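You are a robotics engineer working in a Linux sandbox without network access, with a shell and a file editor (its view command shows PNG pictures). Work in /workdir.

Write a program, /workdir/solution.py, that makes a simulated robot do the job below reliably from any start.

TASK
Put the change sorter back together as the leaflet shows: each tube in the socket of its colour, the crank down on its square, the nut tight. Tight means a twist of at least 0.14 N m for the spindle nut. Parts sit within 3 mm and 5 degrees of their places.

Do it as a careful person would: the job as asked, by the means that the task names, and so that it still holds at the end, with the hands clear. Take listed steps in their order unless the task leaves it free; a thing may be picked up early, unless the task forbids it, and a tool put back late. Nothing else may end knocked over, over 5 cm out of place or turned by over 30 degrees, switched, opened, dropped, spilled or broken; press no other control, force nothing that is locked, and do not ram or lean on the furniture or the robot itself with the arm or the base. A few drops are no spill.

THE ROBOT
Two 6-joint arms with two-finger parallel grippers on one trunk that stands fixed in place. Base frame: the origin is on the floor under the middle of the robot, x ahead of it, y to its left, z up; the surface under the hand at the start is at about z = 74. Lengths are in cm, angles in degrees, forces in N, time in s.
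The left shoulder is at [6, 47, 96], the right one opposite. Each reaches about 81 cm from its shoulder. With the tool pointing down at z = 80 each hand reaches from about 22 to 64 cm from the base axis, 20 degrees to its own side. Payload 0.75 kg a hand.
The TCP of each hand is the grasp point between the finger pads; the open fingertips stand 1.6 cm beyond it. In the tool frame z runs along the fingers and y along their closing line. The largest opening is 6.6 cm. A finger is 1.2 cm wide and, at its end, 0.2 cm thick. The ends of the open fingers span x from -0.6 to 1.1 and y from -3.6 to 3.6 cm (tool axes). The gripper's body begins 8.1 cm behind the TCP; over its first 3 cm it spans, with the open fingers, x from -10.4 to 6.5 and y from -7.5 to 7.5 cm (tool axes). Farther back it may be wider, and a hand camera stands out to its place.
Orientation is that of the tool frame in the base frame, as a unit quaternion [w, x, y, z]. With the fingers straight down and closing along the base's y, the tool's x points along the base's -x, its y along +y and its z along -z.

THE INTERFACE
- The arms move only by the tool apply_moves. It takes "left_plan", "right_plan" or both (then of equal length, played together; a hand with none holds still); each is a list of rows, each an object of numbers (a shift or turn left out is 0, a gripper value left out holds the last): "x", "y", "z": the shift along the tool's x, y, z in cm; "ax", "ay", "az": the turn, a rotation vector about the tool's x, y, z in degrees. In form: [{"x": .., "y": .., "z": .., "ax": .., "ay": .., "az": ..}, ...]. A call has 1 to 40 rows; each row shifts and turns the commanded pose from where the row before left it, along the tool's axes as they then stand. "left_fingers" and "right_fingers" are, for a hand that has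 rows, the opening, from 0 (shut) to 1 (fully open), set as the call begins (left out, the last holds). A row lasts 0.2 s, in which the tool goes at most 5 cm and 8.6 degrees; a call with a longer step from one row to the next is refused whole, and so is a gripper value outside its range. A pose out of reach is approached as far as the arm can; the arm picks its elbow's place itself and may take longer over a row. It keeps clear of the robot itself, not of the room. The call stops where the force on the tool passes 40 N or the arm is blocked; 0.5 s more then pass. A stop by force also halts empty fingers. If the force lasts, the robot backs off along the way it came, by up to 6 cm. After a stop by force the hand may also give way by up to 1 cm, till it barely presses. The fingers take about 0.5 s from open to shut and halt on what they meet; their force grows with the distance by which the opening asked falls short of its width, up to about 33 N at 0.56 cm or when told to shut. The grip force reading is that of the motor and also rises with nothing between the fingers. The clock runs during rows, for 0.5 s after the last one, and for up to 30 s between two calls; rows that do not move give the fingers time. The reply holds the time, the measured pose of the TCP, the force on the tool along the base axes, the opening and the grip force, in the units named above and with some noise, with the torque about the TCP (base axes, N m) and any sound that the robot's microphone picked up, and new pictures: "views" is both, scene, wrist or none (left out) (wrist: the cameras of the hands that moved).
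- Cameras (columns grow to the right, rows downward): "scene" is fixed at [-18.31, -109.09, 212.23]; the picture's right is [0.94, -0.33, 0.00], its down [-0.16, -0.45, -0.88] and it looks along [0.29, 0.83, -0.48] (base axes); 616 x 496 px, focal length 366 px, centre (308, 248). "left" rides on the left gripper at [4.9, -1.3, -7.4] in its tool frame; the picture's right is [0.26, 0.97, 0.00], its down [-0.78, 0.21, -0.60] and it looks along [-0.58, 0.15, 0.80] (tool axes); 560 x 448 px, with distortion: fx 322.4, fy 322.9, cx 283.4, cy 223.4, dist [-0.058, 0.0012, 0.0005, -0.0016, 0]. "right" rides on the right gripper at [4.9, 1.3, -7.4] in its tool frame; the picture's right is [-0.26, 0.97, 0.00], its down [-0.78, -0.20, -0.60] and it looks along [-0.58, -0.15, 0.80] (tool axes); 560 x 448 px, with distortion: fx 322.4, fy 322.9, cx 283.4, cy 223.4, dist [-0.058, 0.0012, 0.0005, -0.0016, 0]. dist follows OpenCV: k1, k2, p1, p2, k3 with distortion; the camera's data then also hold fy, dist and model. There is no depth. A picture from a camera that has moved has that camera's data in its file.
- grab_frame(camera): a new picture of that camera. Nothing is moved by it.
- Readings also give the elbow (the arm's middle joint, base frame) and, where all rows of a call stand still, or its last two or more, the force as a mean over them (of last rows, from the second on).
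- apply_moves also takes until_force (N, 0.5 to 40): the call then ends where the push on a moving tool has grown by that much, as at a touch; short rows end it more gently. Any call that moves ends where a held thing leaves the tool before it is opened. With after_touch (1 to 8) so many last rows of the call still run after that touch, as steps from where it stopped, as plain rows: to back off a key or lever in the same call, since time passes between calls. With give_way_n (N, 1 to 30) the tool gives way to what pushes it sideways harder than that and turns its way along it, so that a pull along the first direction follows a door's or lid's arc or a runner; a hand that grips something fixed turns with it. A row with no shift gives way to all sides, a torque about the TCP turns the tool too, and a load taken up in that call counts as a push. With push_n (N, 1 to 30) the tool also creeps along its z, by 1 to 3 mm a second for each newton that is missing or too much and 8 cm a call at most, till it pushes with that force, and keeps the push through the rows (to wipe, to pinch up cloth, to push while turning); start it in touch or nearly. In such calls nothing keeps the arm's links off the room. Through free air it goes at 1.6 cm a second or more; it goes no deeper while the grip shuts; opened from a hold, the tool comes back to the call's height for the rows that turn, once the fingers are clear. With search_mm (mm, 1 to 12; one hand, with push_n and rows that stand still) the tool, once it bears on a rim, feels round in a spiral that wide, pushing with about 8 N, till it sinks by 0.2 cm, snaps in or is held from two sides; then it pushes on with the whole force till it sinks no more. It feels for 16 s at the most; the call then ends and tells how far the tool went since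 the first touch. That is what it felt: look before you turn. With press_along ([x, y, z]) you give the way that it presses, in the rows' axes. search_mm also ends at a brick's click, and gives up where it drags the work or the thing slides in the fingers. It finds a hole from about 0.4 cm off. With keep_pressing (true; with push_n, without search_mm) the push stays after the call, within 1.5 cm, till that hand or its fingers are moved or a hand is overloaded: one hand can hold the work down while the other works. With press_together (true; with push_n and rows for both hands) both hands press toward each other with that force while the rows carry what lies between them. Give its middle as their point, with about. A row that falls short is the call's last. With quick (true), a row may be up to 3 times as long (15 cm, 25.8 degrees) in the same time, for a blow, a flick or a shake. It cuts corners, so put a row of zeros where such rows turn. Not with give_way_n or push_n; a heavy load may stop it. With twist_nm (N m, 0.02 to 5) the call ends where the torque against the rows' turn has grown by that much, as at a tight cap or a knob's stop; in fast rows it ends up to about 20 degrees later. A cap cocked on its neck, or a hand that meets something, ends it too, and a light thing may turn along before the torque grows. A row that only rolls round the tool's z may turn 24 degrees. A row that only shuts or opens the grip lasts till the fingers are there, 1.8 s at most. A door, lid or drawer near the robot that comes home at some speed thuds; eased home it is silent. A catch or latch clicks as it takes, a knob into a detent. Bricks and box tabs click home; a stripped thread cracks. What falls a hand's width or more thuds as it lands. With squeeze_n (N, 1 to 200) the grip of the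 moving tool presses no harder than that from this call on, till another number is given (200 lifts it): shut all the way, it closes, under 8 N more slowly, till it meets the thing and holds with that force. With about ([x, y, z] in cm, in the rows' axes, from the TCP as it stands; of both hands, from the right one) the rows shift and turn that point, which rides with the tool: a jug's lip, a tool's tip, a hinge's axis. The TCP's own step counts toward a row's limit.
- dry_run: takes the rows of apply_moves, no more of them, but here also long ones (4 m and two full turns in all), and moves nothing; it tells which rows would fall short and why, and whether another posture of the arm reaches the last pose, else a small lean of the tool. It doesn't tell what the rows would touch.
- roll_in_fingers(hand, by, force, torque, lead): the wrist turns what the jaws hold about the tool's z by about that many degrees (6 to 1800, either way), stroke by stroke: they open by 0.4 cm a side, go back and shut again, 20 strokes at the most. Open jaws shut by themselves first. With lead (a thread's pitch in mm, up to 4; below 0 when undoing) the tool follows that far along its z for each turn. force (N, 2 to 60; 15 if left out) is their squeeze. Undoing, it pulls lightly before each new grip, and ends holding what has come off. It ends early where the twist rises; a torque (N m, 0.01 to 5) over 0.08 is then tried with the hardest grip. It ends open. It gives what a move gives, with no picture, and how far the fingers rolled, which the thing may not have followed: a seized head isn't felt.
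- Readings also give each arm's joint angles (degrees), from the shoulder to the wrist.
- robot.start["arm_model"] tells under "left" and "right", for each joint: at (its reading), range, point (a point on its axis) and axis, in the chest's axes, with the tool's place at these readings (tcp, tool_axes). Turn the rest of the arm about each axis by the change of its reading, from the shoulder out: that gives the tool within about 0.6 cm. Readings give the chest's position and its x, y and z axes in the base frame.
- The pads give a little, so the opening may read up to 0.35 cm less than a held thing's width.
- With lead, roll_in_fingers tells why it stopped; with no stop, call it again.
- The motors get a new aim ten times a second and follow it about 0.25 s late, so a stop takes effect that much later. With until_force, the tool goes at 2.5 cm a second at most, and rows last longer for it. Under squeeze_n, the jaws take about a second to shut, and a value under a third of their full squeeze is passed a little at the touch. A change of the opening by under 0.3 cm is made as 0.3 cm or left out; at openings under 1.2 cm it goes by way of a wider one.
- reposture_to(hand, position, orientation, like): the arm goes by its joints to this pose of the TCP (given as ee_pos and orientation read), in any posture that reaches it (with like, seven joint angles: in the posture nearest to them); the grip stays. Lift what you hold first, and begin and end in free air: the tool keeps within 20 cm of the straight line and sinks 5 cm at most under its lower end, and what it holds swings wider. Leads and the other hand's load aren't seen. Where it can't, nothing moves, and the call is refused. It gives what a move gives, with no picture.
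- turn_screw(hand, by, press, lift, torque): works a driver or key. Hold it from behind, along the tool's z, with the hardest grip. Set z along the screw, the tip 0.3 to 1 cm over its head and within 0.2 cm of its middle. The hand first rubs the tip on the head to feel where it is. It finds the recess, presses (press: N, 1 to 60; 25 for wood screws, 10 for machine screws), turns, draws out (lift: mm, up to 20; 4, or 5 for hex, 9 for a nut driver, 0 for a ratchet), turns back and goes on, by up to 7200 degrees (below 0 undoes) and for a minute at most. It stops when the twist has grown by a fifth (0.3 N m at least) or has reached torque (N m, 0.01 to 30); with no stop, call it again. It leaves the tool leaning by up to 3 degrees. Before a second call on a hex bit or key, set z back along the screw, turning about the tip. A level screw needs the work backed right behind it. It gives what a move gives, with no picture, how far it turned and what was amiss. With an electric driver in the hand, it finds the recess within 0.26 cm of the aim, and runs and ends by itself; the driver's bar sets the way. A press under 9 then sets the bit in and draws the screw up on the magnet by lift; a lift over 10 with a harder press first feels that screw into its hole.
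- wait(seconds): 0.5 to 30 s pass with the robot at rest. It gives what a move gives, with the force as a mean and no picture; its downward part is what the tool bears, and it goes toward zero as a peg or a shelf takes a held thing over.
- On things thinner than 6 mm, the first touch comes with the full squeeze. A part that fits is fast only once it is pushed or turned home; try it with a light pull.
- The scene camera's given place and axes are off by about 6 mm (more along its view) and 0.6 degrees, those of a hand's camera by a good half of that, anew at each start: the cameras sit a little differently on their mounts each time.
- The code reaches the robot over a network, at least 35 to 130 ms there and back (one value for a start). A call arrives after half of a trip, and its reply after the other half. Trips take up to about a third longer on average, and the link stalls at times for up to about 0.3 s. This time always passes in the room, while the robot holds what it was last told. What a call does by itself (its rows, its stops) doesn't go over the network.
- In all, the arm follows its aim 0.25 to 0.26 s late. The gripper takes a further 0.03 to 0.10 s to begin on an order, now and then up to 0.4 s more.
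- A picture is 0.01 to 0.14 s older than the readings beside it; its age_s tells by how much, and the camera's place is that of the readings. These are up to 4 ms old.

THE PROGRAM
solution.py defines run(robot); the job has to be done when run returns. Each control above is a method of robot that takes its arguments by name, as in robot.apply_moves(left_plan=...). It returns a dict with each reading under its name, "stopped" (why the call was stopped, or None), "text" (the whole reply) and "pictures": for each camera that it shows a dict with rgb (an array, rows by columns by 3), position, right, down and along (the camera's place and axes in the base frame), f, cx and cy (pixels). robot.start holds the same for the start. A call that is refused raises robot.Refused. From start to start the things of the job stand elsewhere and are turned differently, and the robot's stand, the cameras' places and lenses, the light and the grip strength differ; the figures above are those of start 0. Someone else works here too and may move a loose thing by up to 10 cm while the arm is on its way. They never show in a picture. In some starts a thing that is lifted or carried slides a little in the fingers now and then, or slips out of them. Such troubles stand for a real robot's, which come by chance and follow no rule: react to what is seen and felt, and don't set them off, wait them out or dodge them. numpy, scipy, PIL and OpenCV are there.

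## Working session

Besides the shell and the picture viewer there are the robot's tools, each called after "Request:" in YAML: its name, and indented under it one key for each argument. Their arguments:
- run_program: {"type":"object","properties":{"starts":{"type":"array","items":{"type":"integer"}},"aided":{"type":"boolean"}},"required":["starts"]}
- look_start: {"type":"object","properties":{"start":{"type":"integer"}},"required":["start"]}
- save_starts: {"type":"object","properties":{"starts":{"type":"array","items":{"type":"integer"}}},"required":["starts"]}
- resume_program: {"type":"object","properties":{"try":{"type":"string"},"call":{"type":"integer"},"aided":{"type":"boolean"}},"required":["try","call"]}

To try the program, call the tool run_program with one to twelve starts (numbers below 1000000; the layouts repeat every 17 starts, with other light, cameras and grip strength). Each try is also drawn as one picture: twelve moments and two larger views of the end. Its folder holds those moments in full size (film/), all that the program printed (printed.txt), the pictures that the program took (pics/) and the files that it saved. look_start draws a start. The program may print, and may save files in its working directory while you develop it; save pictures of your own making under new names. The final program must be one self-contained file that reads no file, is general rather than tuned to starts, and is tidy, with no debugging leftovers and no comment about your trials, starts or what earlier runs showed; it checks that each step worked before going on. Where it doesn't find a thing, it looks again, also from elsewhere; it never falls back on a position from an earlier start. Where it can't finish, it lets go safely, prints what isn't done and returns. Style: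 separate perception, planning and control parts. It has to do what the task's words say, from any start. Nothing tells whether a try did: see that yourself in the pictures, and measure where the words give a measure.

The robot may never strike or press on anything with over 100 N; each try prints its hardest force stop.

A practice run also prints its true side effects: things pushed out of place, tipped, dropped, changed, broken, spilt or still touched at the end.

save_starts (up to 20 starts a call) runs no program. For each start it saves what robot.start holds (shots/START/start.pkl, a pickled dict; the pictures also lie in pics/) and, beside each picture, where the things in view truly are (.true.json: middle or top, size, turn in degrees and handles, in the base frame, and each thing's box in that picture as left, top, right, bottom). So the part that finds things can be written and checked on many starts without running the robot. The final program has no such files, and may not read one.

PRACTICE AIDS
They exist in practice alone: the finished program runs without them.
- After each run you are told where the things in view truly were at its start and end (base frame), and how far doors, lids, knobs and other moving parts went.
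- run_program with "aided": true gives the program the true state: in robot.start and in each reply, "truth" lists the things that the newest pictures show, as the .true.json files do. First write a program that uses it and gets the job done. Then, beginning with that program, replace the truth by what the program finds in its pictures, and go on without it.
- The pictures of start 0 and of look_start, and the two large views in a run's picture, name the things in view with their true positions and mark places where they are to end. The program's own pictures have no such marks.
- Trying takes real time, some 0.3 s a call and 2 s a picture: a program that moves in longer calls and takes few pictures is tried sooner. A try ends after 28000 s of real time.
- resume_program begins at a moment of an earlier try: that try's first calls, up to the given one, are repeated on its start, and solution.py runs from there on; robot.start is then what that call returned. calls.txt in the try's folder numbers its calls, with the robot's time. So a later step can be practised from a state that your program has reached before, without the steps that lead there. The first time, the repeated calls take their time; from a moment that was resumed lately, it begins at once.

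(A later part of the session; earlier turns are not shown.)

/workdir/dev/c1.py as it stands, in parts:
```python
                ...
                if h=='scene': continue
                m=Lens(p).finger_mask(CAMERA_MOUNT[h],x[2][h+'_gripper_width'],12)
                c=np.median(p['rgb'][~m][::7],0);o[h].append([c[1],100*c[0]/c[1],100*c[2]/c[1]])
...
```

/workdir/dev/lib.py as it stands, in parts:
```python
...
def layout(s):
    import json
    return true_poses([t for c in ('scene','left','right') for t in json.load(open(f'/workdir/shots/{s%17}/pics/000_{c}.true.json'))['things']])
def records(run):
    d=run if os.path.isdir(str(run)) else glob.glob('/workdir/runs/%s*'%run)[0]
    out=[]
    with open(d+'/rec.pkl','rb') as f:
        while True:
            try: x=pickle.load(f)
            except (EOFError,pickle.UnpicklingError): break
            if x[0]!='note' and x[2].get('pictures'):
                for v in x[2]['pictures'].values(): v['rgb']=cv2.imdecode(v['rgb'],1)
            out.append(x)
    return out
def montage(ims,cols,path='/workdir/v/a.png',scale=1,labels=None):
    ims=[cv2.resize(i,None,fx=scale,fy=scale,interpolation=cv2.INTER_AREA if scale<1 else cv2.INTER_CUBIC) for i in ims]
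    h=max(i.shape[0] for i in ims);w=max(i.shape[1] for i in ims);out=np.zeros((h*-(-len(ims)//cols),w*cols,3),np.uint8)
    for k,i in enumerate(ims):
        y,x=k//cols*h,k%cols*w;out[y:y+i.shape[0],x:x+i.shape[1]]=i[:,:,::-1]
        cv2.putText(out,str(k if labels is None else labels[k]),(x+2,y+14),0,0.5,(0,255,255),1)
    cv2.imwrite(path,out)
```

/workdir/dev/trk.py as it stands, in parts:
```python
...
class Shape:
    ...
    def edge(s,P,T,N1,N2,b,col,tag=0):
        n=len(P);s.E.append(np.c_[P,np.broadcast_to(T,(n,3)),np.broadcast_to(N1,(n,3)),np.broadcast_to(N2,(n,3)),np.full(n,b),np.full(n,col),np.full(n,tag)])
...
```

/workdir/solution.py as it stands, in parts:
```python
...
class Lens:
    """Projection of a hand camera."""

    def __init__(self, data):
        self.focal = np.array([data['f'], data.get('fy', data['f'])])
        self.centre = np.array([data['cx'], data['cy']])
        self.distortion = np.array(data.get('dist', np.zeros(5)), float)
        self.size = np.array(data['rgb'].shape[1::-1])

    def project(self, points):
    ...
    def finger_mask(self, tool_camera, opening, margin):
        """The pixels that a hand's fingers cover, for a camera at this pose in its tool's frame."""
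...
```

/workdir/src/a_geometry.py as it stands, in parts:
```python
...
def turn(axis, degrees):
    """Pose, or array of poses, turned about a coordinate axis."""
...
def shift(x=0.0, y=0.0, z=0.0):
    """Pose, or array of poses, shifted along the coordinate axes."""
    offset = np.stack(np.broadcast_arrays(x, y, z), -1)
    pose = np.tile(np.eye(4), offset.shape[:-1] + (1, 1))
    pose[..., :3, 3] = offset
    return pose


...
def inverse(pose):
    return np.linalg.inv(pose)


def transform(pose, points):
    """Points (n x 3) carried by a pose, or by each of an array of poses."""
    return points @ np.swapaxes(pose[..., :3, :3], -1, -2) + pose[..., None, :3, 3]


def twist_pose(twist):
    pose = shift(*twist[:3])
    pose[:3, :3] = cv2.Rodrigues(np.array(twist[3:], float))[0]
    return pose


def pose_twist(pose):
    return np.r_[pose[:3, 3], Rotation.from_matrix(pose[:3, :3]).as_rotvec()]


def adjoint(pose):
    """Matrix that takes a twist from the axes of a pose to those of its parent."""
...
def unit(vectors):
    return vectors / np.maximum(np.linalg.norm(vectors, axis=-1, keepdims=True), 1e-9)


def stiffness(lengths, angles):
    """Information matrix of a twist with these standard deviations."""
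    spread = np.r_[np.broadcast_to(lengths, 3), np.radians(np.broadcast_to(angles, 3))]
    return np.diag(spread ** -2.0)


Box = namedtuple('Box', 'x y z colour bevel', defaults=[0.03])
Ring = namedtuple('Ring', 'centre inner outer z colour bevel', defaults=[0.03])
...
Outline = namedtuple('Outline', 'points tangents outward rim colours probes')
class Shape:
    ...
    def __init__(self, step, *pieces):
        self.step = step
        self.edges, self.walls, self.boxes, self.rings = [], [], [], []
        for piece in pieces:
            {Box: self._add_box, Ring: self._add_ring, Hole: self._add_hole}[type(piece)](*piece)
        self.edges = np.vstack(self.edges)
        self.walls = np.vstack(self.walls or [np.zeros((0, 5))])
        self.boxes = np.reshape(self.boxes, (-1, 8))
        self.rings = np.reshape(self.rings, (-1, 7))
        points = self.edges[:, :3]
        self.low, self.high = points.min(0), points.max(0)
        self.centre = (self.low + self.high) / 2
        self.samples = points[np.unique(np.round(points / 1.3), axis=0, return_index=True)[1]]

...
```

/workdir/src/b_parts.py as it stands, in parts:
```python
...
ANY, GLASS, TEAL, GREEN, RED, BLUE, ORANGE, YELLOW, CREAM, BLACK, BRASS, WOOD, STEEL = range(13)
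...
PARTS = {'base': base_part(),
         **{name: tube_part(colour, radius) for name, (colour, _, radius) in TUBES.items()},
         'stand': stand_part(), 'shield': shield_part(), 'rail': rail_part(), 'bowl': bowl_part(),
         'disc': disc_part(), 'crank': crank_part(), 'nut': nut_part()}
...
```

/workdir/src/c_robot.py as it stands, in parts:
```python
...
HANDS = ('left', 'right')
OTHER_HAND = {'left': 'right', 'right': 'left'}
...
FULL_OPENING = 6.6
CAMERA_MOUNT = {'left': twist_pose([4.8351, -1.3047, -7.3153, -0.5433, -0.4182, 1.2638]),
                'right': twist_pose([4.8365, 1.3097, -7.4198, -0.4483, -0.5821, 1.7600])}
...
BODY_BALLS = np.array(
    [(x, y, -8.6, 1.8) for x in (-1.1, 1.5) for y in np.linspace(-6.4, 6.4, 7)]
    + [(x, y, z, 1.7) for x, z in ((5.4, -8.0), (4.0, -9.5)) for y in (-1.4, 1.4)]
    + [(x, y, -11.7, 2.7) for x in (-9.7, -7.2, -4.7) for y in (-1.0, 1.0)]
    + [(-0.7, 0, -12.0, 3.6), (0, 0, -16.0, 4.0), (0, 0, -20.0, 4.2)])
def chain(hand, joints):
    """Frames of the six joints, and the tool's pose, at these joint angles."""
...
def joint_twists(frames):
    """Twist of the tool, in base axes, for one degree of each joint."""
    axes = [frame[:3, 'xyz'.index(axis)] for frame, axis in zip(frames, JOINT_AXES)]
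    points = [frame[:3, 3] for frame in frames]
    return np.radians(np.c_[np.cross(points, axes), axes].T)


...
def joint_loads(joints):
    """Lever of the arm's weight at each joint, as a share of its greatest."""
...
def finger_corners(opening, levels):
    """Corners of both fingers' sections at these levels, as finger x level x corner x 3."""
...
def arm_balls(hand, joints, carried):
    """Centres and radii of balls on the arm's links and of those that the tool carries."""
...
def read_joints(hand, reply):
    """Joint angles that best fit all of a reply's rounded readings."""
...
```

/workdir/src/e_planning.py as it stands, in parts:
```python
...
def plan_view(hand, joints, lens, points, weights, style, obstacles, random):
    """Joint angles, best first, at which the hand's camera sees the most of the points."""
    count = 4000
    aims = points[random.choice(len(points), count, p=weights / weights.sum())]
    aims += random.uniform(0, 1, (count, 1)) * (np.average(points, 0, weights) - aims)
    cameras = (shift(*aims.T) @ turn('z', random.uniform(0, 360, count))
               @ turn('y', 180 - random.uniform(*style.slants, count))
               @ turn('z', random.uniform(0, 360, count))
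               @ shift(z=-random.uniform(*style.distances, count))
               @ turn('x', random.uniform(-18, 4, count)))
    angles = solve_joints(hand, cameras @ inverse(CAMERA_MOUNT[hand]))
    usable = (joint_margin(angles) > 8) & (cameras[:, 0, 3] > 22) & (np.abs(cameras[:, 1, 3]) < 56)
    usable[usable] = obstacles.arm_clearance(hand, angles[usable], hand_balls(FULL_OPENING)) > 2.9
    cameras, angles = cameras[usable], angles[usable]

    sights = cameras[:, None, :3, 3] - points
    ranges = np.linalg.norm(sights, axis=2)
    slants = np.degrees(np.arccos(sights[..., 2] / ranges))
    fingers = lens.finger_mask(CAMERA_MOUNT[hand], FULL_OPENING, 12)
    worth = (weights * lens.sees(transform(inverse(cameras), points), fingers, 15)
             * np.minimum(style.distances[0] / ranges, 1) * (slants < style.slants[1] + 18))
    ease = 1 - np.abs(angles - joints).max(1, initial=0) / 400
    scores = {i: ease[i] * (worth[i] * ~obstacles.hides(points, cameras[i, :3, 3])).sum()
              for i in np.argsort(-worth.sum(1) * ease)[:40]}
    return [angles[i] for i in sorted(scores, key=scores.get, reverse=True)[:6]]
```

```bash
cd /workdir && cat > src/d_perception.py <<'E'


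# =============================================================================
# Perception: pictures, and outlines fitted to them
# =============================================================================

# Spans of hue (degrees), saturation and brightness, against the table as grey of brightness 1.
COLOUR_SPANS = {TEAL: ((125, 175), (0.2, 0.7), (0.15, 1.4)),
                GREEN: ((90, 140), (0.35, 1.0), (0.15, 1.4)),
                RED: ((-14, 11), (0.42, 1.0), (0.2, 2.2)),
                BLUE: ((200, 240), (0.35, 1.0), (0.2, 2.0)),
                ORANGE: ((13, 29), (0.6, 1.0), (0.3, 2.2)),
                YELLOW: ((42, 62), (0.55, 1.0), (0.4, 2.4)),
                CREAM: ((36, 62), (0.17, 0.5), (0.5, 2.0)),
                BLACK: ((-180, 360), (0.0, 0.3), (0.0, 0.62)),
                BRASS: ((30, 58), (0.5, 1.0), (0.25, 2.4)),
                WOOD: ((22, 38), (0.35, 0.65), (0.5, 2.0))}

# The visible points of an outline: in the body's axes, and in the picture with their normals.
Trace = namedtuple('Trace', 'points pixels normals weights colours')
# pose: the body in the camera's frame; information and gradient: what the picture
# tells about a twist of that pose; edges and colours: the shares of the outline that match.
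Sighting = namedtuple('Sighting', 'pose information gradient edges colours size')


class Lens:
    """Projection of a hand camera."""

    def __init__(self, data):
        self.focal = np.array([data['f'], data.get('fy', data['f'])])
        self.centre = np.array([data['cx'], data['cy']])
        self.distortion = np.array(data.get('dist', np.zeros(5)), float)
        self.size = np.array(data['rgb'].shape[1::-1])

    def project(self, points):
        x, y = np.moveaxis(points[..., :2] / np.maximum(points[..., 2:], 0.3), -1, 0)
        k1, k2, p1, p2, k3 = self.distortion
        r = np.minimum(x * x + y * y, 2.5)
        gain = 1 + r * (k1 + r * (k2 + r * k3))
        bent = np.stack([x * gain + 2 * p1 * x * y + p2 * (r + 2 * x * x),
                         y * gain + 2 * p2 * x * y + p1 * (r + 2 * y * y)], -1)
        return bent * self.focal + self.centre

    def rays(self, pixels):
        matrix = np.r_[np.c_[np.diag(self.focal), self.centre], [[0, 0, 1]]]
        flat = cv2.undistortPoints(np.reshape(pixels, (-1, 1, 2)).astype(float), matrix, self.distortion)
        return np.c_[flat[:, 0], np.ones(len(flat))]

    def sees(self, points, cover, border=4):
        """Which of the points, in the camera's axes, are in the picture and before its cover."""
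        pixels = self.project(points)
        inside = (points[..., 2] > 2) & ((pixels > border) & (pixels < self.size - 1 - border)).all(-1)
        columns, rows = np.moveaxis(np.where(inside[..., None], pixels, 0).astype(int), -1, 0)
        return inside & (points[..., 2] < cover[rows, columns])

    def cover(self, hands, margin, balls=()):
        """Depth of the robot at each pixel, from its hands (pose, opening) and balls (centre, radius)."""
        patches = []
        for tool, opening in hands:
            for finger in transform(tool, finger_corners(opening, np.linspace(1.62, -7.3, 15))):
                patches += [points for points in np.concatenate([finger[1:], finger[:-1]], 1)
                            if points[:, 2].max() > 1]
        circle = turn('z', np.arange(0, 360, 30))[:, :3, 0]
        for centre, radius in balls:
            if centre[2] > 2:
                across = unit(np.cross(centre, [0, 1, 0]))
                patches.append(centre + radius * circle[:, :2] @ [across, np.cross(unit(centre), across)])
        depth = np.full(self.size[::-1], np.inf, np.float32)
        for points in sorted(patches, key=lambda points: -points[:, 2].mean()):
            cv2.fillConvexPoly(depth, cv2.convexHull(self.project(points).astype(np.int32)),
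                               points[:, 2].mean())
        return cv2.erode(depth, np.ones((2 * margin + 1,) * 2, np.uint8))


def sample(image, pixels):
    return cv2.remap(image, pixels.astype(np.float32), None, cv2.INTER_LINEAR,
                     borderMode=cv2.BORDER_REPLICATE)


def slopes(image):
    return [cv2.Sobel(image, cv2.CV_32F, *order, scale=1 / 8) for order in ((1, 0), (0, 1))]


def edge_worth(slope, level):
    """How surely, from 0 to 1, a slope of colour at this brightness is an edge."""
    contrast = (slope / (0.02 + 0.05 * level)) ** 2
    return contrast / (contrast + 2)


class Picture:
    """A hand camera's picture, scaled to the table's colour."""

    def __init__(self, hand, lens, rgb, white):
        self.hand, self.lens, self.cover = hand, lens, None
        self.image = cv2.GaussianBlur(rgb / white, (0, 0), 0.6).astype(np.float32)
        across, down = slopes(self.image)
        xx, xy, yy = (cv2.transform(a * b, np.ones((1, 3))) for a, b in
                      ((across, across), (across, down), (down, down)))
        worth = edge_worth(np.sqrt(xx + yy), cv2.cvtColor(self.image, cv2.COLOR_RGB2GRAY)) / (xx + yy + 1e-9)
        # Twice an edge's direction, as a vector, so that crossing edges cancel out.
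        self.edge_field = cv2.GaussianBlur(cv2.merge([(xx - yy) * worth, 2 * xy * worth]), (0, 0), 1.5)
        self.hsv = cv2.cvtColor(cv2.GaussianBlur(self.image, (0, 0), 0.7), cv2.COLOR_RGB2HSV)
        self.hsv[..., 0] = (self.hsv[..., 0] + 60) % 360 - 60
        self._masks, self._borders = {}, {}

    def mask(self, colour):
        if colour not in self._masks:
            low, high = np.array(COLOUR_SPANS[colour], float).T
            self._masks[colour] = (cv2.inRange(self.hsv, low, high) > 0).astype(np.float32)
        return self._masks[colour]

    def border_field(self, colour):
        """Vectors that point out of the patches of a colour, about 1 long at their borders."""
        if colour not in self._borders:
            self._borders[colour] = -6.0 * cv2.merge(slopes(cv2.GaussianBlur(self.mask(colour), (0, 0), 2.5)))
        return self._borders[colour]

    def blobs(self, colour, least_area):
        """Middles and areas of the patches of a colour, largest first."""
        mask = (self.mask(colour) * np.isinf(self.cover)).astype(np.uint8)
        mask = cv2.morphologyEx(mask, cv2.MORPH_CLOSE, np.ones((3, 3), np.uint8))
        _, _, stats, middles = cv2.connectedComponentsWithStats(mask)
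        order = [i for i in 1 + np.argsort(-stats[1:, 4]) if stats[i, 4] >= least_area]
        return middles[order], stats[order, 4]


def trace(shape, pose, picture, others=()):
    """The outline of a body at a pose in the camera's frame, less what the other bodies hide."""
    lens, eye = picture.lens, inverse(pose)[:3, 3]
    outline = shape.outline(eye)
    seen = np.flatnonzero(lens.sees(transform(pose, outline.points), picture.cover))
    seen = seen[~shape.hides(outline.probes[seen], eye)]
    for other, other_pose in others:
        local = transform(inverse(other_pose) @ pose, np.vstack([outline.probes[seen], eye]))
        seen = seen[~other.hides(local[:-1], local[-1])]
    points, tangents, outward, rim, colours, _ = (column[seen] for column in outline)
    placed = transform(pose, points)
    pixels = lens.project(placed)
    along, out = (100 * (lens.project(transform(pose, points + 0.01 * way)) - pixels)
                  for way in (tangents, outward))
    normals = unit(along) @ [[0, 1], [-1, 0]]
    normals *= np.where((out * normals).sum(1, keepdims=True) < 0, -1, 1)
    kept = np.linalg.norm(along, axis=1) * placed[:, 2] > 0.25 * lens.focal[0]
    weights = np.where(rim, 1.0, 0.4) * np.where(colours == GLASS, 0.3, 1.0)
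    return Trace(*(column[kept] for column in (points, pixels, normals, weights, np.where(rim, colours, ANY))))


def pixel_slopes(lens, pose, points):
    """How the pixels of a body's points move with a twist of its pose (n x 2 x 6)."""
    placed = transform(pose, points)
    pixels = lens.project(placed)
    shifts = np.stack([1e3 * (lens.project(placed + 1e-3 * axis) - pixels) for axis in pose[:3, :3].T], -1)
    return np.concatenate([shifts, np.cross(points[:, None], shifts)], -1)


def seek_outline(shape, pose, spread, picture, others, random):
    """The pose, within its covariance, whose outline lies best on the picture; and its score."""
    found = trace(shape, pose, picture, others)
    if len(found.points) < 8:
        return pose, -np.inf
    points, pixels, normals, weights, colours = (column[::len(found.points) // 110 + 1] for column in found)
    motion = pixel_slopes(picture.lens, pose, points)
    doubled = np.c_[normals[:, 0] ** 2 - normals[:, 1] ** 2, 2 * normals.prod(1)]
    root = np.linalg.cholesky(spread)
    best, width = np.zeros(6), 1.3 * np.eye(6)
    for count in (900, 300, 200, 200):
        draws = np.vstack([best, best + random.standard_normal((count, 6)) @ width.T])
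        moved = pixels + (draws @ (motion @ root).reshape(-1, 6).T).reshape(len(draws), -1, 2)
        match = np.einsum('kni,ni->kn', sample(picture.edge_field, moved), doubled)
        for colour in set(colours) & set(COLOUR_SPANS):
            chosen = colours == colour
            match[:, chosen] += np.einsum('kni,ni->kn', sample(picture.border_field(colour), moved[:, chosen]),
                                          normals[chosen])
        scores = match @ weights / weights.sum() - 0.004 * (draws ** 2).sum(1)
        order = np.argsort(-scores)
        best, leaders = draws[order[0]], draws[order[:24]]
        width = np.linalg.cholesky(0.6 * np.cov(leaders.T) + 0.05 * width @ width.T)
    return pose @ twist_pose(root @ best), scores.max()


def edge_candidates(picture, found, reach):
    """Offsets and worths of the edges that cross each point's normal."""
    steps = np.arange(-reach - 1, reach + 1.01, 0.5)
    lines = found.pixels[:, None] + steps[:, None] * found.normals[:, None]
    sideways = (found.normals @ [[0, 1], [-1, 0]])[:, None]
    profile = sum(sample(picture.image, lines + aside * sideways) for aside in (-1.2, 0, 1.2)) / 3
    slope = np.linalg.norm(profile[:, 2:] - profile[:, :-2], axis=2)
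    before, here, after = slope[:, :-2], slope[:, 1:-1], slope[:, 2:]
    fine = np.clip(0.25 * (before - after) / np.minimum(before - 2 * here + after, -1e-9), -0.3, 0.3)
    peaks = (here >= before) & (here > after)
    return steps[2:-2] + fine, peaks * edge_worth(here, profile[:, 2:-2].mean(2))


def fit_outline(shape, pose, expected, spread, picture, others, reaches=(6, 3)):
    """Draws a pose onto the picture's edges, held to the expected one by its covariance."""
    prior = np.linalg.inv(spread)
    for reach in reaches:
        found = trace(shape, pose, picture, others)
        if len(found.points) < 8:
            return None
        offsets, worths = edge_candidates(picture, found, reach)
        motion = np.einsum('ni,nij->nj', found.normals, pixel_slopes(picture.lens, pose, found.points))
        strain, step = pose_twist(inverse(expected) @ pose), np.zeros(6)
        rows = np.arange(len(motion))
        for scale in np.repeat(np.maximum(reach * np.array([0.5, 0.35, 0.25, 0.2]), 0.6), 2):
            misses = offsets - (motion @ step)[:, None]
            chosen = (worths / (1 + (misses / scale) ** 2)).argmax(1)
            miss, worth = misses[rows, chosen], found.weights * worths[rows, chosen]
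            weighted = motion.T * worth / (1 + (miss / scale) ** 2) ** 2 / max(1, scale ** 2)
            information = weighted @ motion
            step += np.linalg.solve(information + prior, weighted @ miss - prior @ (strain + step))
        pose = pose @ twist_pose(step)
    inside = found.pixels + ((motion @ step - 2.0)[:, None] * found.normals)
    matches = [sample(picture.mask(colour), inside[None, found.colours == colour])[0]
               for colour in set(found.colours) & set(COLOUR_SPANS)]
    return Sighting(pose, information, prior @ (strain + step), (worth / (1 + miss ** 2)).sum() / found.weights.sum(),
                    np.concatenate(matches).mean() if matches else 1.0, found.weights.sum())


class Fingers:
    """The edges by which a hand's own camera sees its fingers."""

    # Two ends, measured from the pad, the span between them that is used, and the way out.
    EDGES = [((0.735, 0.146, 1.626), (1.769, 2.475, -3.5), (0.03, 0.65, 16), (1, 1, 0)),
             ((0.735, 0, 1.626), (-0.259, 0, 1.597), (0.2, 0.8, 6), (0, -1, 0.2)),
             ((-0.259, 0, 1.597), (-2.448, 0.609, -4.5), (0.04, 0.8, 16), (0, -1, 0))]

    def __init__(self, opening):
        self.rows = []
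        for (first, last, span, outward), side in product(self.EDGES, ([1, 1, 1], [1, -1, 1])):
            way = np.subtract(last, first)
            self.rows += [np.array([np.add(first, [0, opening / 2, 0]) + share * way, unit(way), outward]) * side
                          for share in np.linspace(*span)]

    def outline(self, eye):
        points, tangents, outward = np.swapaxes(self.rows, 0, 1)
        return Outline(points, tangents, outward, np.ones(len(points), bool), np.full(len(points), BLACK), points)

    def hides(self, points, eye):
        return np.zeros(len(points), bool)
E
cat > src/d_world.py <<'E'


# =============================================================================
# Perception: where the hands and the parts truly are
# =============================================================================

TABLE_LEVEL = 74.0
WORK_AREA = np.array([[16, -56], [86, 62]])


def covariance(lengths, angles):
    """Covariance of a twist with these standard deviations."""
    return np.diag(np.r_[np.broadcast_to(lengths, 3), np.radians(np.broadcast_to(angles, 3))] ** 2)


def on_table(length, angle):
    return covariance((length, length, 0.005), (0.05, 0.05, angle))


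class World:
    """A Kalman filter over the errors of both arms and the poses of the parts.

    Each pose is kept in the frame of its holder: the table, a hand or another part. An
    arm's errors are its joints' offsets, their give under load, and a flex that is forgotten
    as the arm moves on.
    """

    OFFSETS = np.array([1.5, 1.5, 1.5, 2.5, 2.5, 2.5])
    GIVE = np.array([0, 0.4, 0.6, 0.3, 0.3, 0])
    FLEX = np.array([0.1, 0.1, 0.12, 0.15, 0.15, 0.15])
    FLEX_TRAVEL = 40.0
    MODEL_ERROR = covariance(0.012, 0.12)

    def __init__(self, start):
        cameras = [hand + ' camera' for hand in HANDS]
        sizes = {**dict.fromkeys(HANDS, 18), **dict.fromkeys(['table', *cameras, *PARTS], 6)}
        ends = np.cumsum(list(sizes.values()))
        self.slots = {name: slice(end - size, end) for (name, size), end in zip(sizes.items(), ends)}
        self.spread = np.zeros((ends[-1],) * 2)
        self.holders, self.poses, self.errors, self.joints, self.openings = {}, {}, {}, {}, {}
        self.put('table', None, shift(z=TABLE_LEVEL), covariance((0, 0, 0.3), 0))
        for hand, camera in zip(HANDS, cameras):
            self.put(camera, hand, CAMERA_MOUNT[hand], covariance(0.25, 0.4))
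            self.errors[hand], self.joints[hand] = np.zeros((3, 6)), read_joints(hand, start)
            self._block(hand)[:] = np.diag(np.r_[self.OFFSETS, self.GIVE, self.FLEX] ** 2)
        self.read(start)

    def _block(self, name):
        return self.spread[self.slots[name], self.slots[name]]

    def _map(self, name, rows):
        """Makes the errors of one name this linear function of all the errors."""
        change = np.eye(len(self.spread))
        change[self.slots[name]] = rows
        self.spread = change @ self.spread @ change.T

    def read(self, reply):
        """Takes in the readings of a reply."""
        for hand in HANDS:
            joints = read_joints(hand, reply)
            kept = np.exp(-np.abs(joints - self.joints[hand]).max() / self.FLEX_TRAVEL)
            self.errors[hand][2] *= kept
            self._map(hand, np.eye(len(self.spread))[self.slots[hand]] * np.repeat([1, 1, kept], 6)[:, None])
            self._block(hand)[12:, 12:] += np.diag(self.FLEX ** 2) * (1 - kept ** 2)
            self.joints[hand], self.openings[hand] = joints, reply[hand + '_gripper_width']

    def joint_errors(self, hand, joints):
        """True joint angles less their readings."""
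        offsets, give, flex = self.errors[hand]
        return offsets + give * joint_loads(joints) + flex

    def true_joints(self, hand):
        return self.joints[hand] + self.joint_errors(hand, self.joints[hand])

    def locate(self, name):
        """A pose in the base frame, and the twist there that each of the errors gives it."""
        motion = np.zeros((6, len(self.spread)))
        if name is None:
            return np.eye(4), motion
        if name in HANDS:
            frames, pose = chain(name, self.true_joints(name))
            twists = joint_twists(frames)
            motion[:, self.slots[name]] = np.hstack([twists, twists * joint_loads(self.joints[name]), twists])
        else:
            holder, motion = self.locate(self.holders[name])
            pose = holder @ self.poses[name]
            motion[:, self.slots[name]] = adjoint(pose)
        return pose, motion

    def between(self, frame, name):
        """A pose in the frame of another, and the twist in its own axes that each error gives it."""
        (origin, origin_motion), (pose, motion) = self.locate(frame), self.locate(name)
        return inverse(origin) @ pose, adjoint(inverse(pose)) @ (motion - origin_motion)

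    def pose(self, name, frame=None):
        return self.between(frame, name)[0]

    def doubt(self, name, frame=None):
        """Covariance of a pose in the frame of another."""
        motion = self.between(frame, name)[1]
        return motion @ self.spread @ motion.T

    def parts(self):
        return [name for name in PARTS if name in self.poses]

    def rests_on(self, name, holder):
        """Whether this is the holder or is held by it, also by way of other parts."""
        return name == holder or (name in self.holders and self.rests_on(self.holders[name], holder))

    def put(self, name, holder, pose, spread):
        self.holders[name], self.poses[name] = holder, pose
        self._map(name, 0)
        self._block(name)[:] = spread

    def loosen(self, name, spread):
        self._block(name)[:] += spread

    def hand_over(self, name, holder, spread):
        """Gives a part, where it is, to another holder."""
        self.poses[name], motion = self.between(holder, name)
        self.holders[name] = holder
        self._map(name, motion)
        self.loosen(name, spread)

    def observe(self, frame, name, pose, information, gradient=0):
        """Takes in what is known of a pose in the frame of another."""
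        total, identity = np.zeros(len(self.spread)), np.eye(len(self.spread))
        for _ in range(3):
            estimate, motion = self.between(frame, name)
            pull = motion.T @ (gradient - information @ pose_twist(inverse(pose) @ estimate))
            damping = np.linalg.inv(identity + self.spread @ motion.T @ information @ motion)
            step = damping @ (self.spread @ pull - total)
            total += step
            for hand in HANDS:
                self.errors[hand] += step[self.slots[hand]].reshape(3, 6)
            for body in self.poses:
                self.poses[body] = self.poses[body] @ twist_pose(step[self.slots[body]])
        spread = damping @ self.spread
        self.spread = (spread + spread.T) / 2

    def take_in(self, hand, name, sighting):
        """Takes in a sighting by a hand's camera, trusting it no more than the models deserve."""
        share = np.linalg.inv(np.eye(6) + sighting.information @ self.MODEL_ERROR)
        self.observe(hand + ' camera', name, sighting.pose, share @ sighting.information, share @ sighting.gradient)

    def balls(self, hand):
        """Centres and radii of balls that cover an arm, without its fingers."""
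        return arm_balls(hand, self.true_joints(hand), BODY_BALLS)


class Vision:
    """Finds the parts in the hand cameras' pictures and keeps the world up to date."""

    def __init__(self, world, start):
        self.world = world
        self.lenses = {hand: Lens(start['pictures'][hand]) for hand in HANDS}
        self.greys = {hand: [] for hand in HANDS}
        self.random = np.random.default_rng(0)

    def develop(self, hand, data):
        """The picture that a hand's camera has just taken."""
        lens, world, rgb = self.lenses[hand], self.world, data['rgb']
        if len(self.greys[hand]) < 7:
            bare = np.isinf(lens.cover([(inverse(CAMERA_MOUNT[hand]), world.openings[hand])], 12))
            self.greys[hand].append(np.median(rgb[bare][::7], 0))
        picture = Picture(hand, lens, rgb, np.median(self.greys[hand], 0))
        self.mask_robot(picture)
        return picture

    def mask_robot(self, picture):
        world, camera = self.world, picture.hand + ' camera'
        centres, radii = world.balls(OTHER_HAND[picture.hand])
        picture.cover = picture.lens.cover([(world.pose(hand, camera), world.openings[hand]) for hand in HANDS], 3,
                                           zip(transform(inverse(world.pose(camera)), centres), radii))

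    def calibrate(self, picture):
        """Finds how the camera sits on its hand from the empty fingers."""
        world, hand = self.world, picture.hand
        fingers, expected = Fingers(world.openings[hand]), world.pose(hand, hand + ' camera')
        spread = world.doubt(hand, hand + ' camera') + World.MODEL_ERROR
        picture.cover = np.full_like(picture.cover, np.inf)
        pose, _ = seek_outline(fingers, expected, spread, picture, (), self.random)
        sighting = fit_outline(fingers, pose, expected, spread, picture, (), (12, 6, 3))
        if sighting and sighting.edges > 0.5:
            world.take_in(hand, hand, sighting)
        self.mask_robot(picture)
        return sighting

    def others(self, picture, name, pose):
        """The parts that may hide some of a part at this pose, in the camera's frame."""
        shape, bodies = PARTS[name].shape, []
        middle = transform(pose, shape.centre[None])[0]
        for other in self.world.parts():
            body, place = PARTS[other].shape, self.world.pose(other, picture.hand + ' camera')
            centre = transform(place, body.centre[None])[0]
            nearest = middle * np.clip(centre @ middle / (middle @ middle), 0, 1)
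            if other != name and np.linalg.norm(centre - nearest) < shape.radius + body.radius:
                bodies.append((body, place))
        return bodies

    def sight(self, picture, name):
        """Fits a known part to the picture, near where it is thought to be."""
        camera, shape = picture.hand + ' camera', PARTS[name].shape
        expected, spread = self.world.pose(name, camera), self.world.doubt(name, camera) + 4 * World.MODEL_ERROR
        others = self.others(picture, name, expected)
        pose, _ = seek_outline(shape, expected, spread, picture, others, self.random)
        return fit_outline(shape, pose, expected, spread, picture, others)
E
python3 - <<'E'
import re
p='/workdir/src/a_geometry.py';s=open(p).read()
s=s.replace('''def stiffness(lengths, angles):
    """Information matrix of a twist with these standard deviations."""
    spread = np.r_[np.broadcast_to(lengths, 3), np.radians(np.broadcast_to(angles, 3))]
    return np.diag(spread ** -2.0)


''','')
s=s.replace("        self.centre = (self.low + self.high) / 2\n","        self.centre, self.radius = (self.low + self.high) / 2, np.linalg.norm(self.high - self.low) / 2\n")
open(p,'w').write(s)
p='/workdir/src/e_planning.py';s=open(p).read()
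s=s.replace("fingers = lens.finger_mask(CAMERA_MOUNT[hand], FULL_OPENING, 12)","fingers = lens.cover([(inverse(CAMERA_MOUNT[hand]), FULL_OPENING)], 12)")
open(p,'w').write(s)
E
cat >> dev/lib.py <<'E'
def views(run):
    """(hand, reply) of each wrist picture"""
    return [(h,x[2]) for x in records(run) if x[0]!='note' and x[2].get('pictures') for h in x[2]['pictures'] if h!='scene']
def overlay(pic,items,scale=2):
    im=np.clip(pic.image*135,0,255).astype(np.uint8);im=cv2.resize(im,None,fx=scale,fy=scale,interpolation=cv2.INTER_CUBIC)
    for k,(sh,T) in enumerate(items):
        t=trace(sh,T,pic,[x for j,x in enumerate(items) if j!=k])
        for p,w in zip(t.pixels,t.weights): cv2.circle(im,tuple(np.round(((p+0.5)*scale-0.5)*16).astype(int)),10,(255,255,0) if w>.5 else (255,0,255),-1,cv2.LINE_AA,4)
    return im
def overlay_world(world,pic,scale=2): return overlay(pic,[(PARTS[n].shape,world.pose(n,pic.hand+' camera')) for n in world.parts()],scale)
E
cat > dev/p2.py <<'E'
from lib import *
# truth-initialised tracking: colour statistics and residuals
C={}
for s in map(int,sys.argv[1:]):
    V=views(glob.glob('/workdir/runs/01[234]_start%d'%s)[0]);w=World(V[0][1]);vis=Vision(w,V[0][1]);L=layout(s);L.pop('leaflet',None);ims=[];t0=time.time()
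    for n,T in L.items(): w.put(n,'table',shift(z=-74)@T,on_table(.1,1) if n!='shield' else covariance(.1,2))
    for k,(h,r) in enumerate(V[2:]+V[:2]):
        w.read(r);p=vis.develop(h,r['pictures'][h]);f=vis.calibrate(p);line='%s f%.2f '%(h[0],f.edges)
        for n in sorted(L,key=lambda n:n not in('base','stand','rail','bowl','disc')):
            g=vis.sight(p,n)
            if g and g.size>25:
                line+='| %s %.2f %.2f %d'%(n[:4],g.edges,g.colours,g.size)
                if g.edges>.45: w.take_in(h,n,g)
        if len(sys.argv)==2: print(line);ims.append(overlay_world(w,p,1))
    print(s,w.errors['left'][0],w.errors['right'][0],'%.2f'%w.pose('table')[2,3],'%.1fs'%(time.time()-t0))
if ims: montage(ims,4,scale=.8)
E
python3 dev/p2.py 19
```

```text
l f0.94 | rail 0.55 0.42 203| nick 0.81 0.88 119
l f0.93 
l f0.88 | base 0.60 0.25 202| rail 0.61 0.47 439| bowl 0.62 0.68 200| stan 0.59 0.86 244| dime 0.78 0.05 111| nick 0.79 0.92 68| shie 0.71 0.93 166| cran 0.70 1.00 46
l f0.93 | base 0.59 0.32 186| rail 0.52 0.48 441| bowl 0.56 0.74 111| stan 0.62 0.96 167| dime 0.72 0.03 110| shie 0.91 0.07 78
l f0.86 | base 0.62 0.71 487| rail 0.70 0.67 441| stan 0.49 0.92 203| dime 0.54 0.39 56| penn 0.54 0.81 112| nick 0.78 0.59 118| quar 0.65 0.35 131| shie 0.71 1.00 126
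r f0.88 | base 0.61 0.51 565| rail 0.71 0.00 61| bowl 0.69 0.49 314| disc 0.66 0.90 182| stan 0.39 0.62 206| penn 0.63 0.20 67| quar 0.71 0.50 42| shie 0.79 0.90 176| cran 0.72 0.93 312| nut 0.74 0.93 111
r f0.78 
r f0.95 | base 0.61 0.36 198| bowl 0.78 0.49 279| cran 0.69 0.61 310| nut 0.70 0.87 97
r f0.90 | base 0.58 0.42 578| bowl 0.78 0.53 269| disc 0.72 0.93 199| nick 0.68 0.75 50| quar 0.61 0.71 35| cran 0.82 1.00 41| nut 0.69 0.84 98
r f0.88 
r f0.90 | base 0.52 0.60 112| bowl 0.77 0.40 301| disc 0.73 0.95 263| cran 0.56 0.73 56| nut 0.50 0.65 105
l f0.80 | base 0.67 0.81 449| rail 0.57 0.93 402| stan 0.44 0.69 171| dime 0.80 0.08 87| penn 0.59 0.85 113| quar 0.72 0.34 130| shie 0.59 1.00 118
19 [ 0.82  0.44  0.25 -1.88  0.39  1.31] [-0.1   1.85 -1.23  0.16  3.28 -3.63] 73.51 2.8s
```

View /workdir/v/a.png

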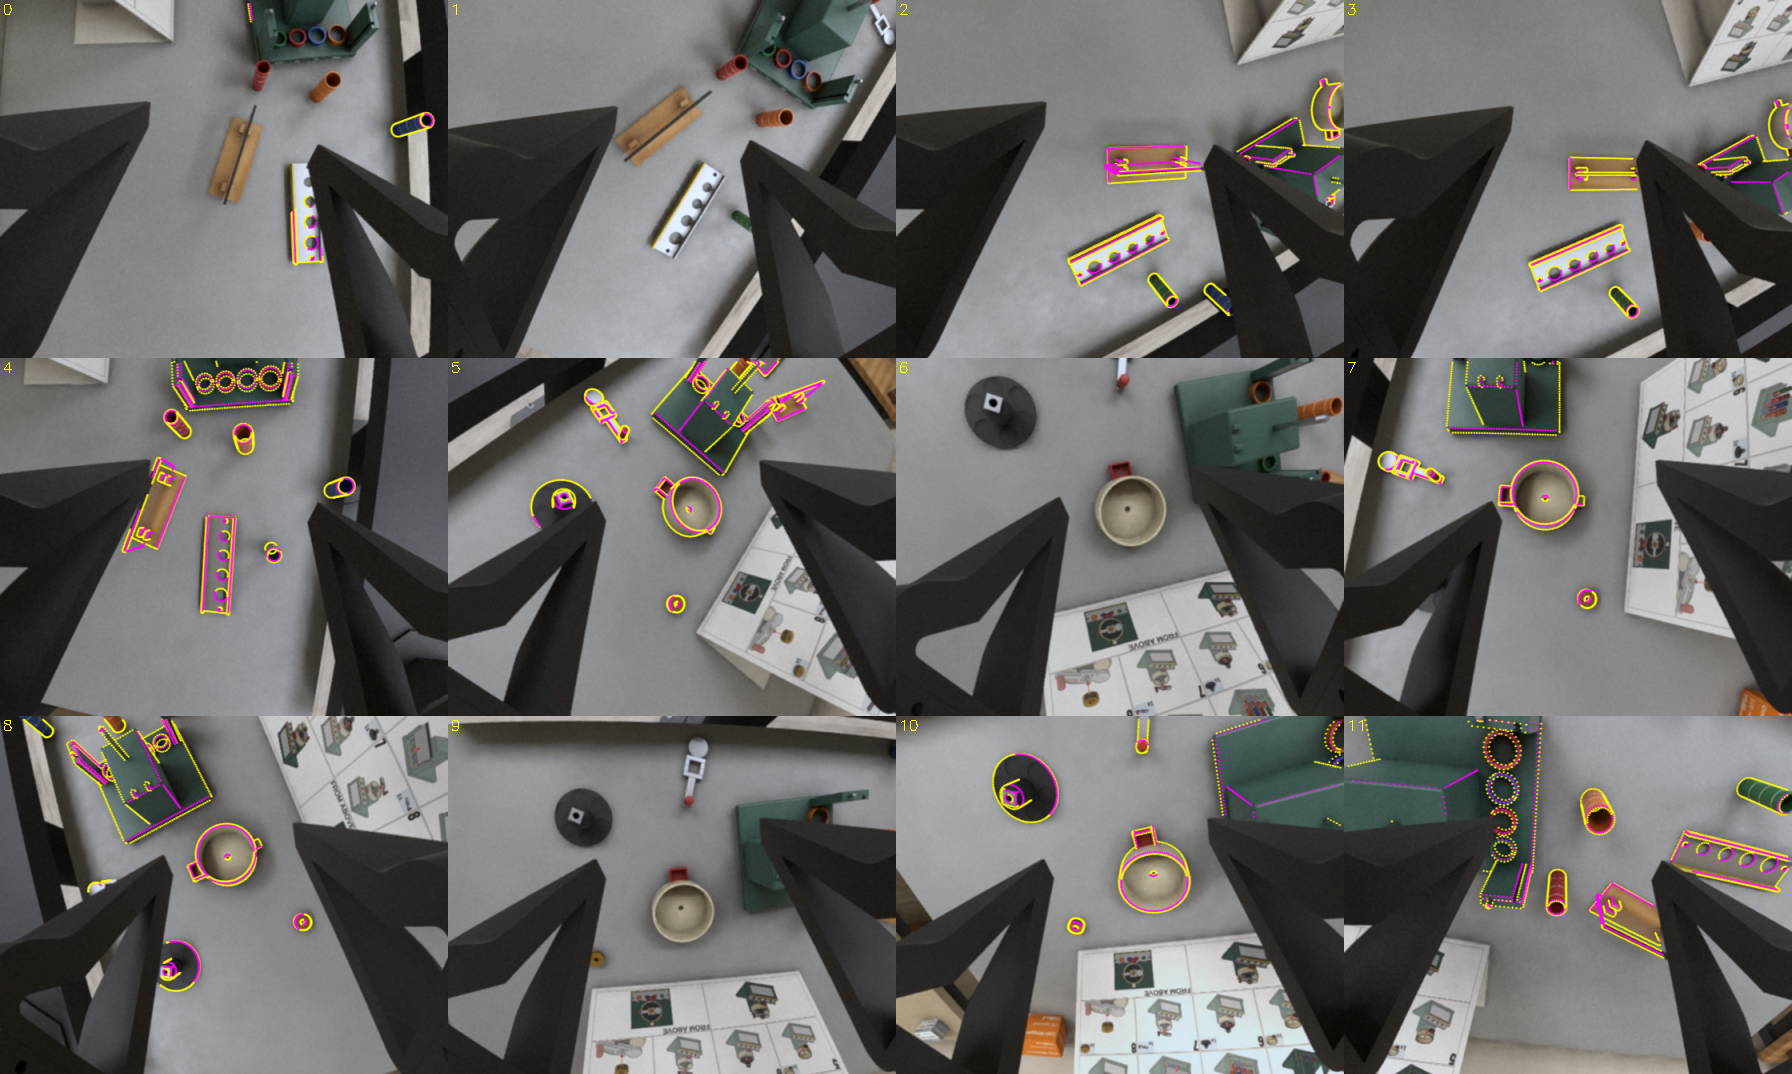

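```bash
cd /workdir && python3 - <<'E'
p='/workdir/src/d_perception.py';s=open(p).read()
a=s.index("        patches = []\n");b=s.index("        depth = np.full(")
s=s[:a]+'''        patches = []
        for tool, opening in hands:
            for finger in transform(tool, finger_corners(opening, np.linspace(1.62, -7.3, 15))):
                patches += list(np.concatenate([finger[1:], finger[:-1]], 1))
        circle = turn('z', np.arange(0, 360, 30))[:, :2, 0]
        for centre, radius in balls:
            across = unit(np.cross(centre, [0, 1, 0]))
            patches.append(centre + radius * circle @ [across, np.cross(unit(centre), across)])
        patches = [points for points in patches if unit(points)[:, 2].max() > 0.55]
'''+s[b:]
open(p,'w').write(s)
E
cat > dev/p2.py <<'E'
from lib import *
# truth-initialised tracking: colour statistics and residuals
C={};Q={}
for s in map(int,sys.argv[1:]):
    V=views(glob.glob('/workdir/runs/01[234]_start%d'%s)[0]);w=World(V[0][1]);vis=Vision(w,V[0][1]);L=layout(s);L.pop('leaflet',None);ims=[];t0=time.time()
    for n,T in L.items(): w.put(n,'table',shift(z=-74)@T,on_table(.1,1) if n!='shield' else covariance(.1,2))
    for k,(h,r) in enumerate(V[2:]+V[:2]):
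        w.read(r);p=vis.develop(h,r['pictures'][h]);f=vis.calibrate(p);line='%s f%.2f '%(h[0],f.edges)
        for n in sorted(L,key=lambda n:n not in('base','stand','rail','bowl','disc')):
            g=vis.sight(p,n)
            if g and g.size>25:
                line+='| %s %.2f %.2f %d'%(n[:4],g.edges,g.colours,g.size);Q.setdefault(n,[]).append((g.edges,g.colours,g.size))
                if g.edges>.45:
                    w.take_in(h,n,g);t=trace(PARTS[n].shape,g.pose,p,vis.others(p,n,g.pose));hsv=sample(p.hsv,(t.pixels-2*t.normals)[None])[0]
                    for c in set(t.colours):
                        if g.size>80 and (t.colours==c).sum()>10: C.setdefault((int(c),n[:4]),[]).append(hsv[t.colours==c])
        if len(sys.argv)==2: print(line);ims.append(overlay_world(w,p,1))
    print(s,w.errors['left'][0],w.errors['right'][0],'give',w.errors['left'][1][1:5],w.errors['right'][1][1:5],'%.2f'%w.pose('table')[2,3],'%.1fs'%(time.time()-t0))
if ims: montage(ims,4,scale=.8)
names='ANY GLASS TEAL GREEN RED BLUE ORANGE YELLOW CREAM BLACK BRASS WOOD STEEL'.split()
for (c,n),v in sorted(C.items()):
    if c<2: continue
    m=np.array([np.median(x,0) for x in v]);a=np.vstack(v);P=np.percentile(a,[8,50,92],axis=0).T;M=np.percentile(m,[2,98],axis=0).T
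    print('%-7s'%names[c],n,'H',P[0].round(),M[0].round(),'S',P[1],M[1],'V',P[2],M[2])
for n,v in Q.items(): v=np.array(v);v=v[v[:,2]>60];print(n,len(v),np.percentile(v[:,0],[3,15,50,90]),np.percentile(v[:,1],[3,15,50,90]))
E
python3 dev/p2.py $(seq 17 34)
```

```text
17 [-0.06  0.31 -0.07  0.32  0.47  0.1 ] [ 0.49  0.35 -0.23 -1.66  1.08 -0.52] give [-0.8   0.05 -0.07 -0.29] [-0.18 -0.43 -0.18  0.04] 74.25 4.4s
18 [-1.15  0.18 -0.94  1.1  -2.38  6.15] [-2.12  0.33 -0.37  4.76  0.82  3.26] give [-0.27  0.77  0.73 -0.04] [-0.18 -0.32 -0.04  0.19] 74.07 4.2s
19 [ 0.87  0.46  0.44 -1.95  0.25  1.4 ] [-0.08  1.93 -1.34 -0.03  3.23 -3.54] give [ 0.06 -0.03  0.11 -0.3 ] [-0.45  0.01 -0.66 -0.11] 73.43 3.0s
20 [-1.61  0.68 -0.12  3.84 -0.3  -2.1 ] [-0.69  0.1  -0.19  1.97 -0.09  2.45] give [-0.19 -0.06 -0.04 -0.24] [ 0.26  0.08 -0.2  -0.15] 73.77 3.0s
21 [-0.28  0.42 -0.16  0.27 -0.01 -0.02] [ 1.62  2.63 -2.12 -4.37  4.07  1.74] give [-0.04 -0.03  0.06 -0.13] [-0.68 -0.44 -0.25 -0.36] 73.80 2.8s
22 [-0.3   0.79 -0.64  1.16  1.3  -3.56] [ 0.63 -1.04  1.76 -0.5  -3.14  5.36] give [ 0.1  -0.07 -0.04 -0.25] [ 0.26  0.05  0.24 -0.21] 73.70 3.1s
23 [ 1.36 -0.21  0.37 -3.75 -0.54  1.03] [ 0.34 -0.5   0.69  0.04 -1.3   1.46] give [ 0.16  0.09  0.19 -0.21] [ 0.23  0.05  0.45 -0.24] 73.66 2.8s
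24 [-0.27  0.17  0.08  0.2  -0.26 -0.46] [ 0.42 -0.14  0.29 -0.49 -0.19  0.76] give [-0.07  0.08  0.11 -0.21] [ 0.05 -0.22  0.16 -0.23] 73.94 2.8s
25 [ 0.25  0.12  0.26 -0.92 -0.62 -2.18] [ 0.19  0.94 -0.81 -0.62  0.68  0.93] give [-0.04  0.02  0.11 -0.15] [-0.08  0.11  0.   -0.27] 73.70 3.0s
26 [-1.91 -0.15  0.42  3.86 -1.22  2.61] [ 0.44  0.65 -0.46 -1.39  1.36 -0.56] give [ 0.3  -0.33  0.33 -0.03] [-0.4  -0.16  0.01 -0.22] 73.99 2.8s
27 [-0.43  0.86 -0.6   1.62  1.   -1.61] [ 0.5   0.22  0.02 -1.03  0.31  1.9 ] give [-0.11  0.07 -0.07 -0.27] [-0.05 -0.13  0.06 -0.21] 73.80 3.1s
28 [-1.86  0.97  0.07  3.83 -1.77 -0.43] [ 1.03 -0.38  0.34 -1.93 -0.57  6.12] give [ 0.12 -0.08 -0.01 -0.12] [ 0.08 -0.15  0.13 -0.43] 74.08 3.0s
29 [ 0.16  0.24  0.15 -0.7  -0.69  2.86] [ 0.04 -0.2   0.09  0.75 -0.61  2.13] give [ 0.13  0.   -0.   -0.18] [ 0.26 -0.1   0.41 -0.42] 73.72 3.0s
30 [-0.03  0.28 -0.1   0.08  0.24 -0.58] [ 1.78 -1.18  0.77 -3.47 -2.26 -1.36] give [-0.11 -0.04 -0.06 -0.12] [ 0.53 -0.02  0.48 -0.08] 74.03 3.0s
31 [ 1.75  2.26 -2.21 -3.7   3.79 -1.52] [ 0.31  0.01  0.35 -0.06 -0.79  0.6 ] give [-0.38 -0.07 -0.27 -0.24] [ 0.14 -0.09  0.34 -0.27] 73.57 3.0s
32 [-0.68  1.8  -1.43  2.17  1.85 -1.08] [ 0.8  -1.13  0.62 -1.31 -1.02  1.61] give [-0.84  0.06 -0.22 -0.34] [ 1.04  0.14 -0.13 -0.19] 73.92 2.9s
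33 [ 0.43  0.5  -0.03 -0.83  0.49 -0.85] [-0.65 -0.    0.44  1.84 -0.4  -4.34] give [ 0.02 -0.06 -0.05 -0.09] [-0.29  0.05  0.16 -0.25] 73.73 2.9s
34 [-0.16 -0.17  0.2   0.45  0.14  0.28] [ 0.76  0.06 -0.55 -1.72  1.02 -0.18] give [ 0.    0.03 -0.07 -0.07] [ 0.14 -0.2  -0.05 -0.21] 74.07 2.7s
TEAL    base H [142. 160. 169.] [146. 166.] S [0.15 0.22 0.29] [0.17 0.26] V [0.32 0.5  0.73] [0.36 0.64]
GREEN   base H [123. 136. 140.] [127. 139.] S [0.35 0.46 0.57] [0.3  0.54] V [0.19 0.42 0.58] [0.22 0.62]
GREEN   dime H [118. 131. 137.] [123. 136.] S [0.16 0.26 0.4 ] [0.16 0.38] V [0.45 0.64 0.86] [0.5  0.79]
RED     base H [1. 3. 6.] [1. 5.] S [0.51 0.63 0.73] [0.49 0.73] V [0.34 0.64 0.81] [0.37 0.81]
RED     bowl H [1. 3. 8.] [ 1. 11.] S [0.37 0.57 0.68] [0.35 0.66] V [0.5  0.72 0.92] [0.46 0.91]
RED     cran H [-1.  2.  4.] [-1.  3.] S [0.4  0.54 0.65] [0.4  0.64] V [0.55 0.88 1.18] [0.66 1.11]
RED     penn H [-0.  2.  5.] [1. 4.] S [0.33 0.47 0.64] [0.31 0.62] V [0.53 0.79 1.04] [0.62 0.99]
BLUE    base H [218. 221. 226.] [219. 223.] S [0.52 0.62 0.69] [0.49 0.69] V [0.33 0.62 0.82] [0.35 0.82]
BLUE    nick H [222. 224. 227.] [223. 226.] S [0.24 0.39 0.57] [0.25 0.55] V [0.48 0.76 1.01] [0.57 0.96]
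ORANGE  base H [21. 24. 26.] [21. 26.] S [0.58 0.71 0.8 ] [0.6  0.77] V [0.34 0.72 0.98] [0.37 0.93]
ORANGE  quar H [19. 22. 24.] [19. 24.] S [0.44 0.58 0.72] [0.45 0.7 ] V [0.73 1.04 1.34] [0.82 1.31]
YELLOW  rail H [48. 49. 51.] [48. 51.] S [0.38 0.53 0.62] [0.27 0.66] V [0.99 1.29 1.46] [0.79 1.55]
CREAM   bowl H [40. 44. 47.] [41. 47.] S [0.13 0.16 0.21] [0.13 0.21] V [0.73 1.16 1.34] [0.63 1.33]
BLACK   disc H [ -5.  45. 256.] [ 19. 239.] S [0.01 0.04 0.09] [0.02 0.08] V [0.21 0.29 0.49] [0.24 0.47]
BLACK   shie H [  2.  29. 213.] [ 11. 217.] S [0.01 0.06 0.31] [0.02 0.34] V [0.27 0.36 0.52] [0.27 0.56]
BRASS   nut H [38. 40. 43.] [38. 50.] S [0.48 0.57 0.65] [0.42 0.67] V [0.52 0.75 1.39] [0.65 1.52]
WOOD    stan H [28. 30. 32.] [29. 31.] S [0.29 0.44 0.5 ] [0.38 0.47] V [0.75 0.98 1.16] [0.84 1.11]
STEEL   base H [ 70. 171. 219.] [ 78. 215.] S [0.02 0.07 0.21] [0.03 0.16] V [0.41 0.67 1.11] [0.47 1.1 ]
STEEL   cran H [  3. 223. 247.] [ 19. 246.] S [0.02 0.06 0.13] [0.02 0.14] V [0.61 1.03 1.72] [0.64 1.77]
STEEL   disc H [  3.  38. 252.] [  9. 252.] S [0.01 0.04 0.08] [0.01 0.09] V [0.59 0.75 1.11] [0.63 1.44]
STEEL   rail H [ 47. 219. 231.] [ 49. 228.] S [0.02 0.06 0.49] [0.02 0.44] V [0.55 0.98 1.38] [0.46 1.38]
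base 205 [0.44 0.54 0.62 0.7 ] [0.32 0.5  0.7  0.84]
rail 136 [0.43 0.51 0.66 0.79] [0.   0.   0.24 0.9 ]
bowl 135 [0.56 0.62 0.71 0.81] [0.24 0.33 0.45 0.69]
disc 106 [0.68 0.7  0.74 0.81] [0.9  0.94 0.98 1.  ]
stand 113 [0.27 0.43 0.53 0.61] [0.53 0.58 0.8  0.93]
penny tube 84 [0.19 0.5  0.63 0.79] [0.2  0.39 0.62 0.94]
nickel tube 79 [0.44 0.54 0.64 0.79] [0.34 0.39 0.61 0.93]
quarter tube 91 [0.42 0.51 0.61 0.76] [0.12 0.18 0.39 0.76]
shield 102 [0.56 0.62 0.72 0.83] [0.33 0.78 1.   1.  ]
crank 112 [0.48 0.54 0.66 0.74] [0.36 0.7  0.95 1.  ]
nut 118 [0.59 0.67 0.75 0.83] [0.41 0.71 0.86 0.95]
dime tube 84 [0.34 0.5  0.65 0.78] [0.02 0.07 0.21 0.53]
```

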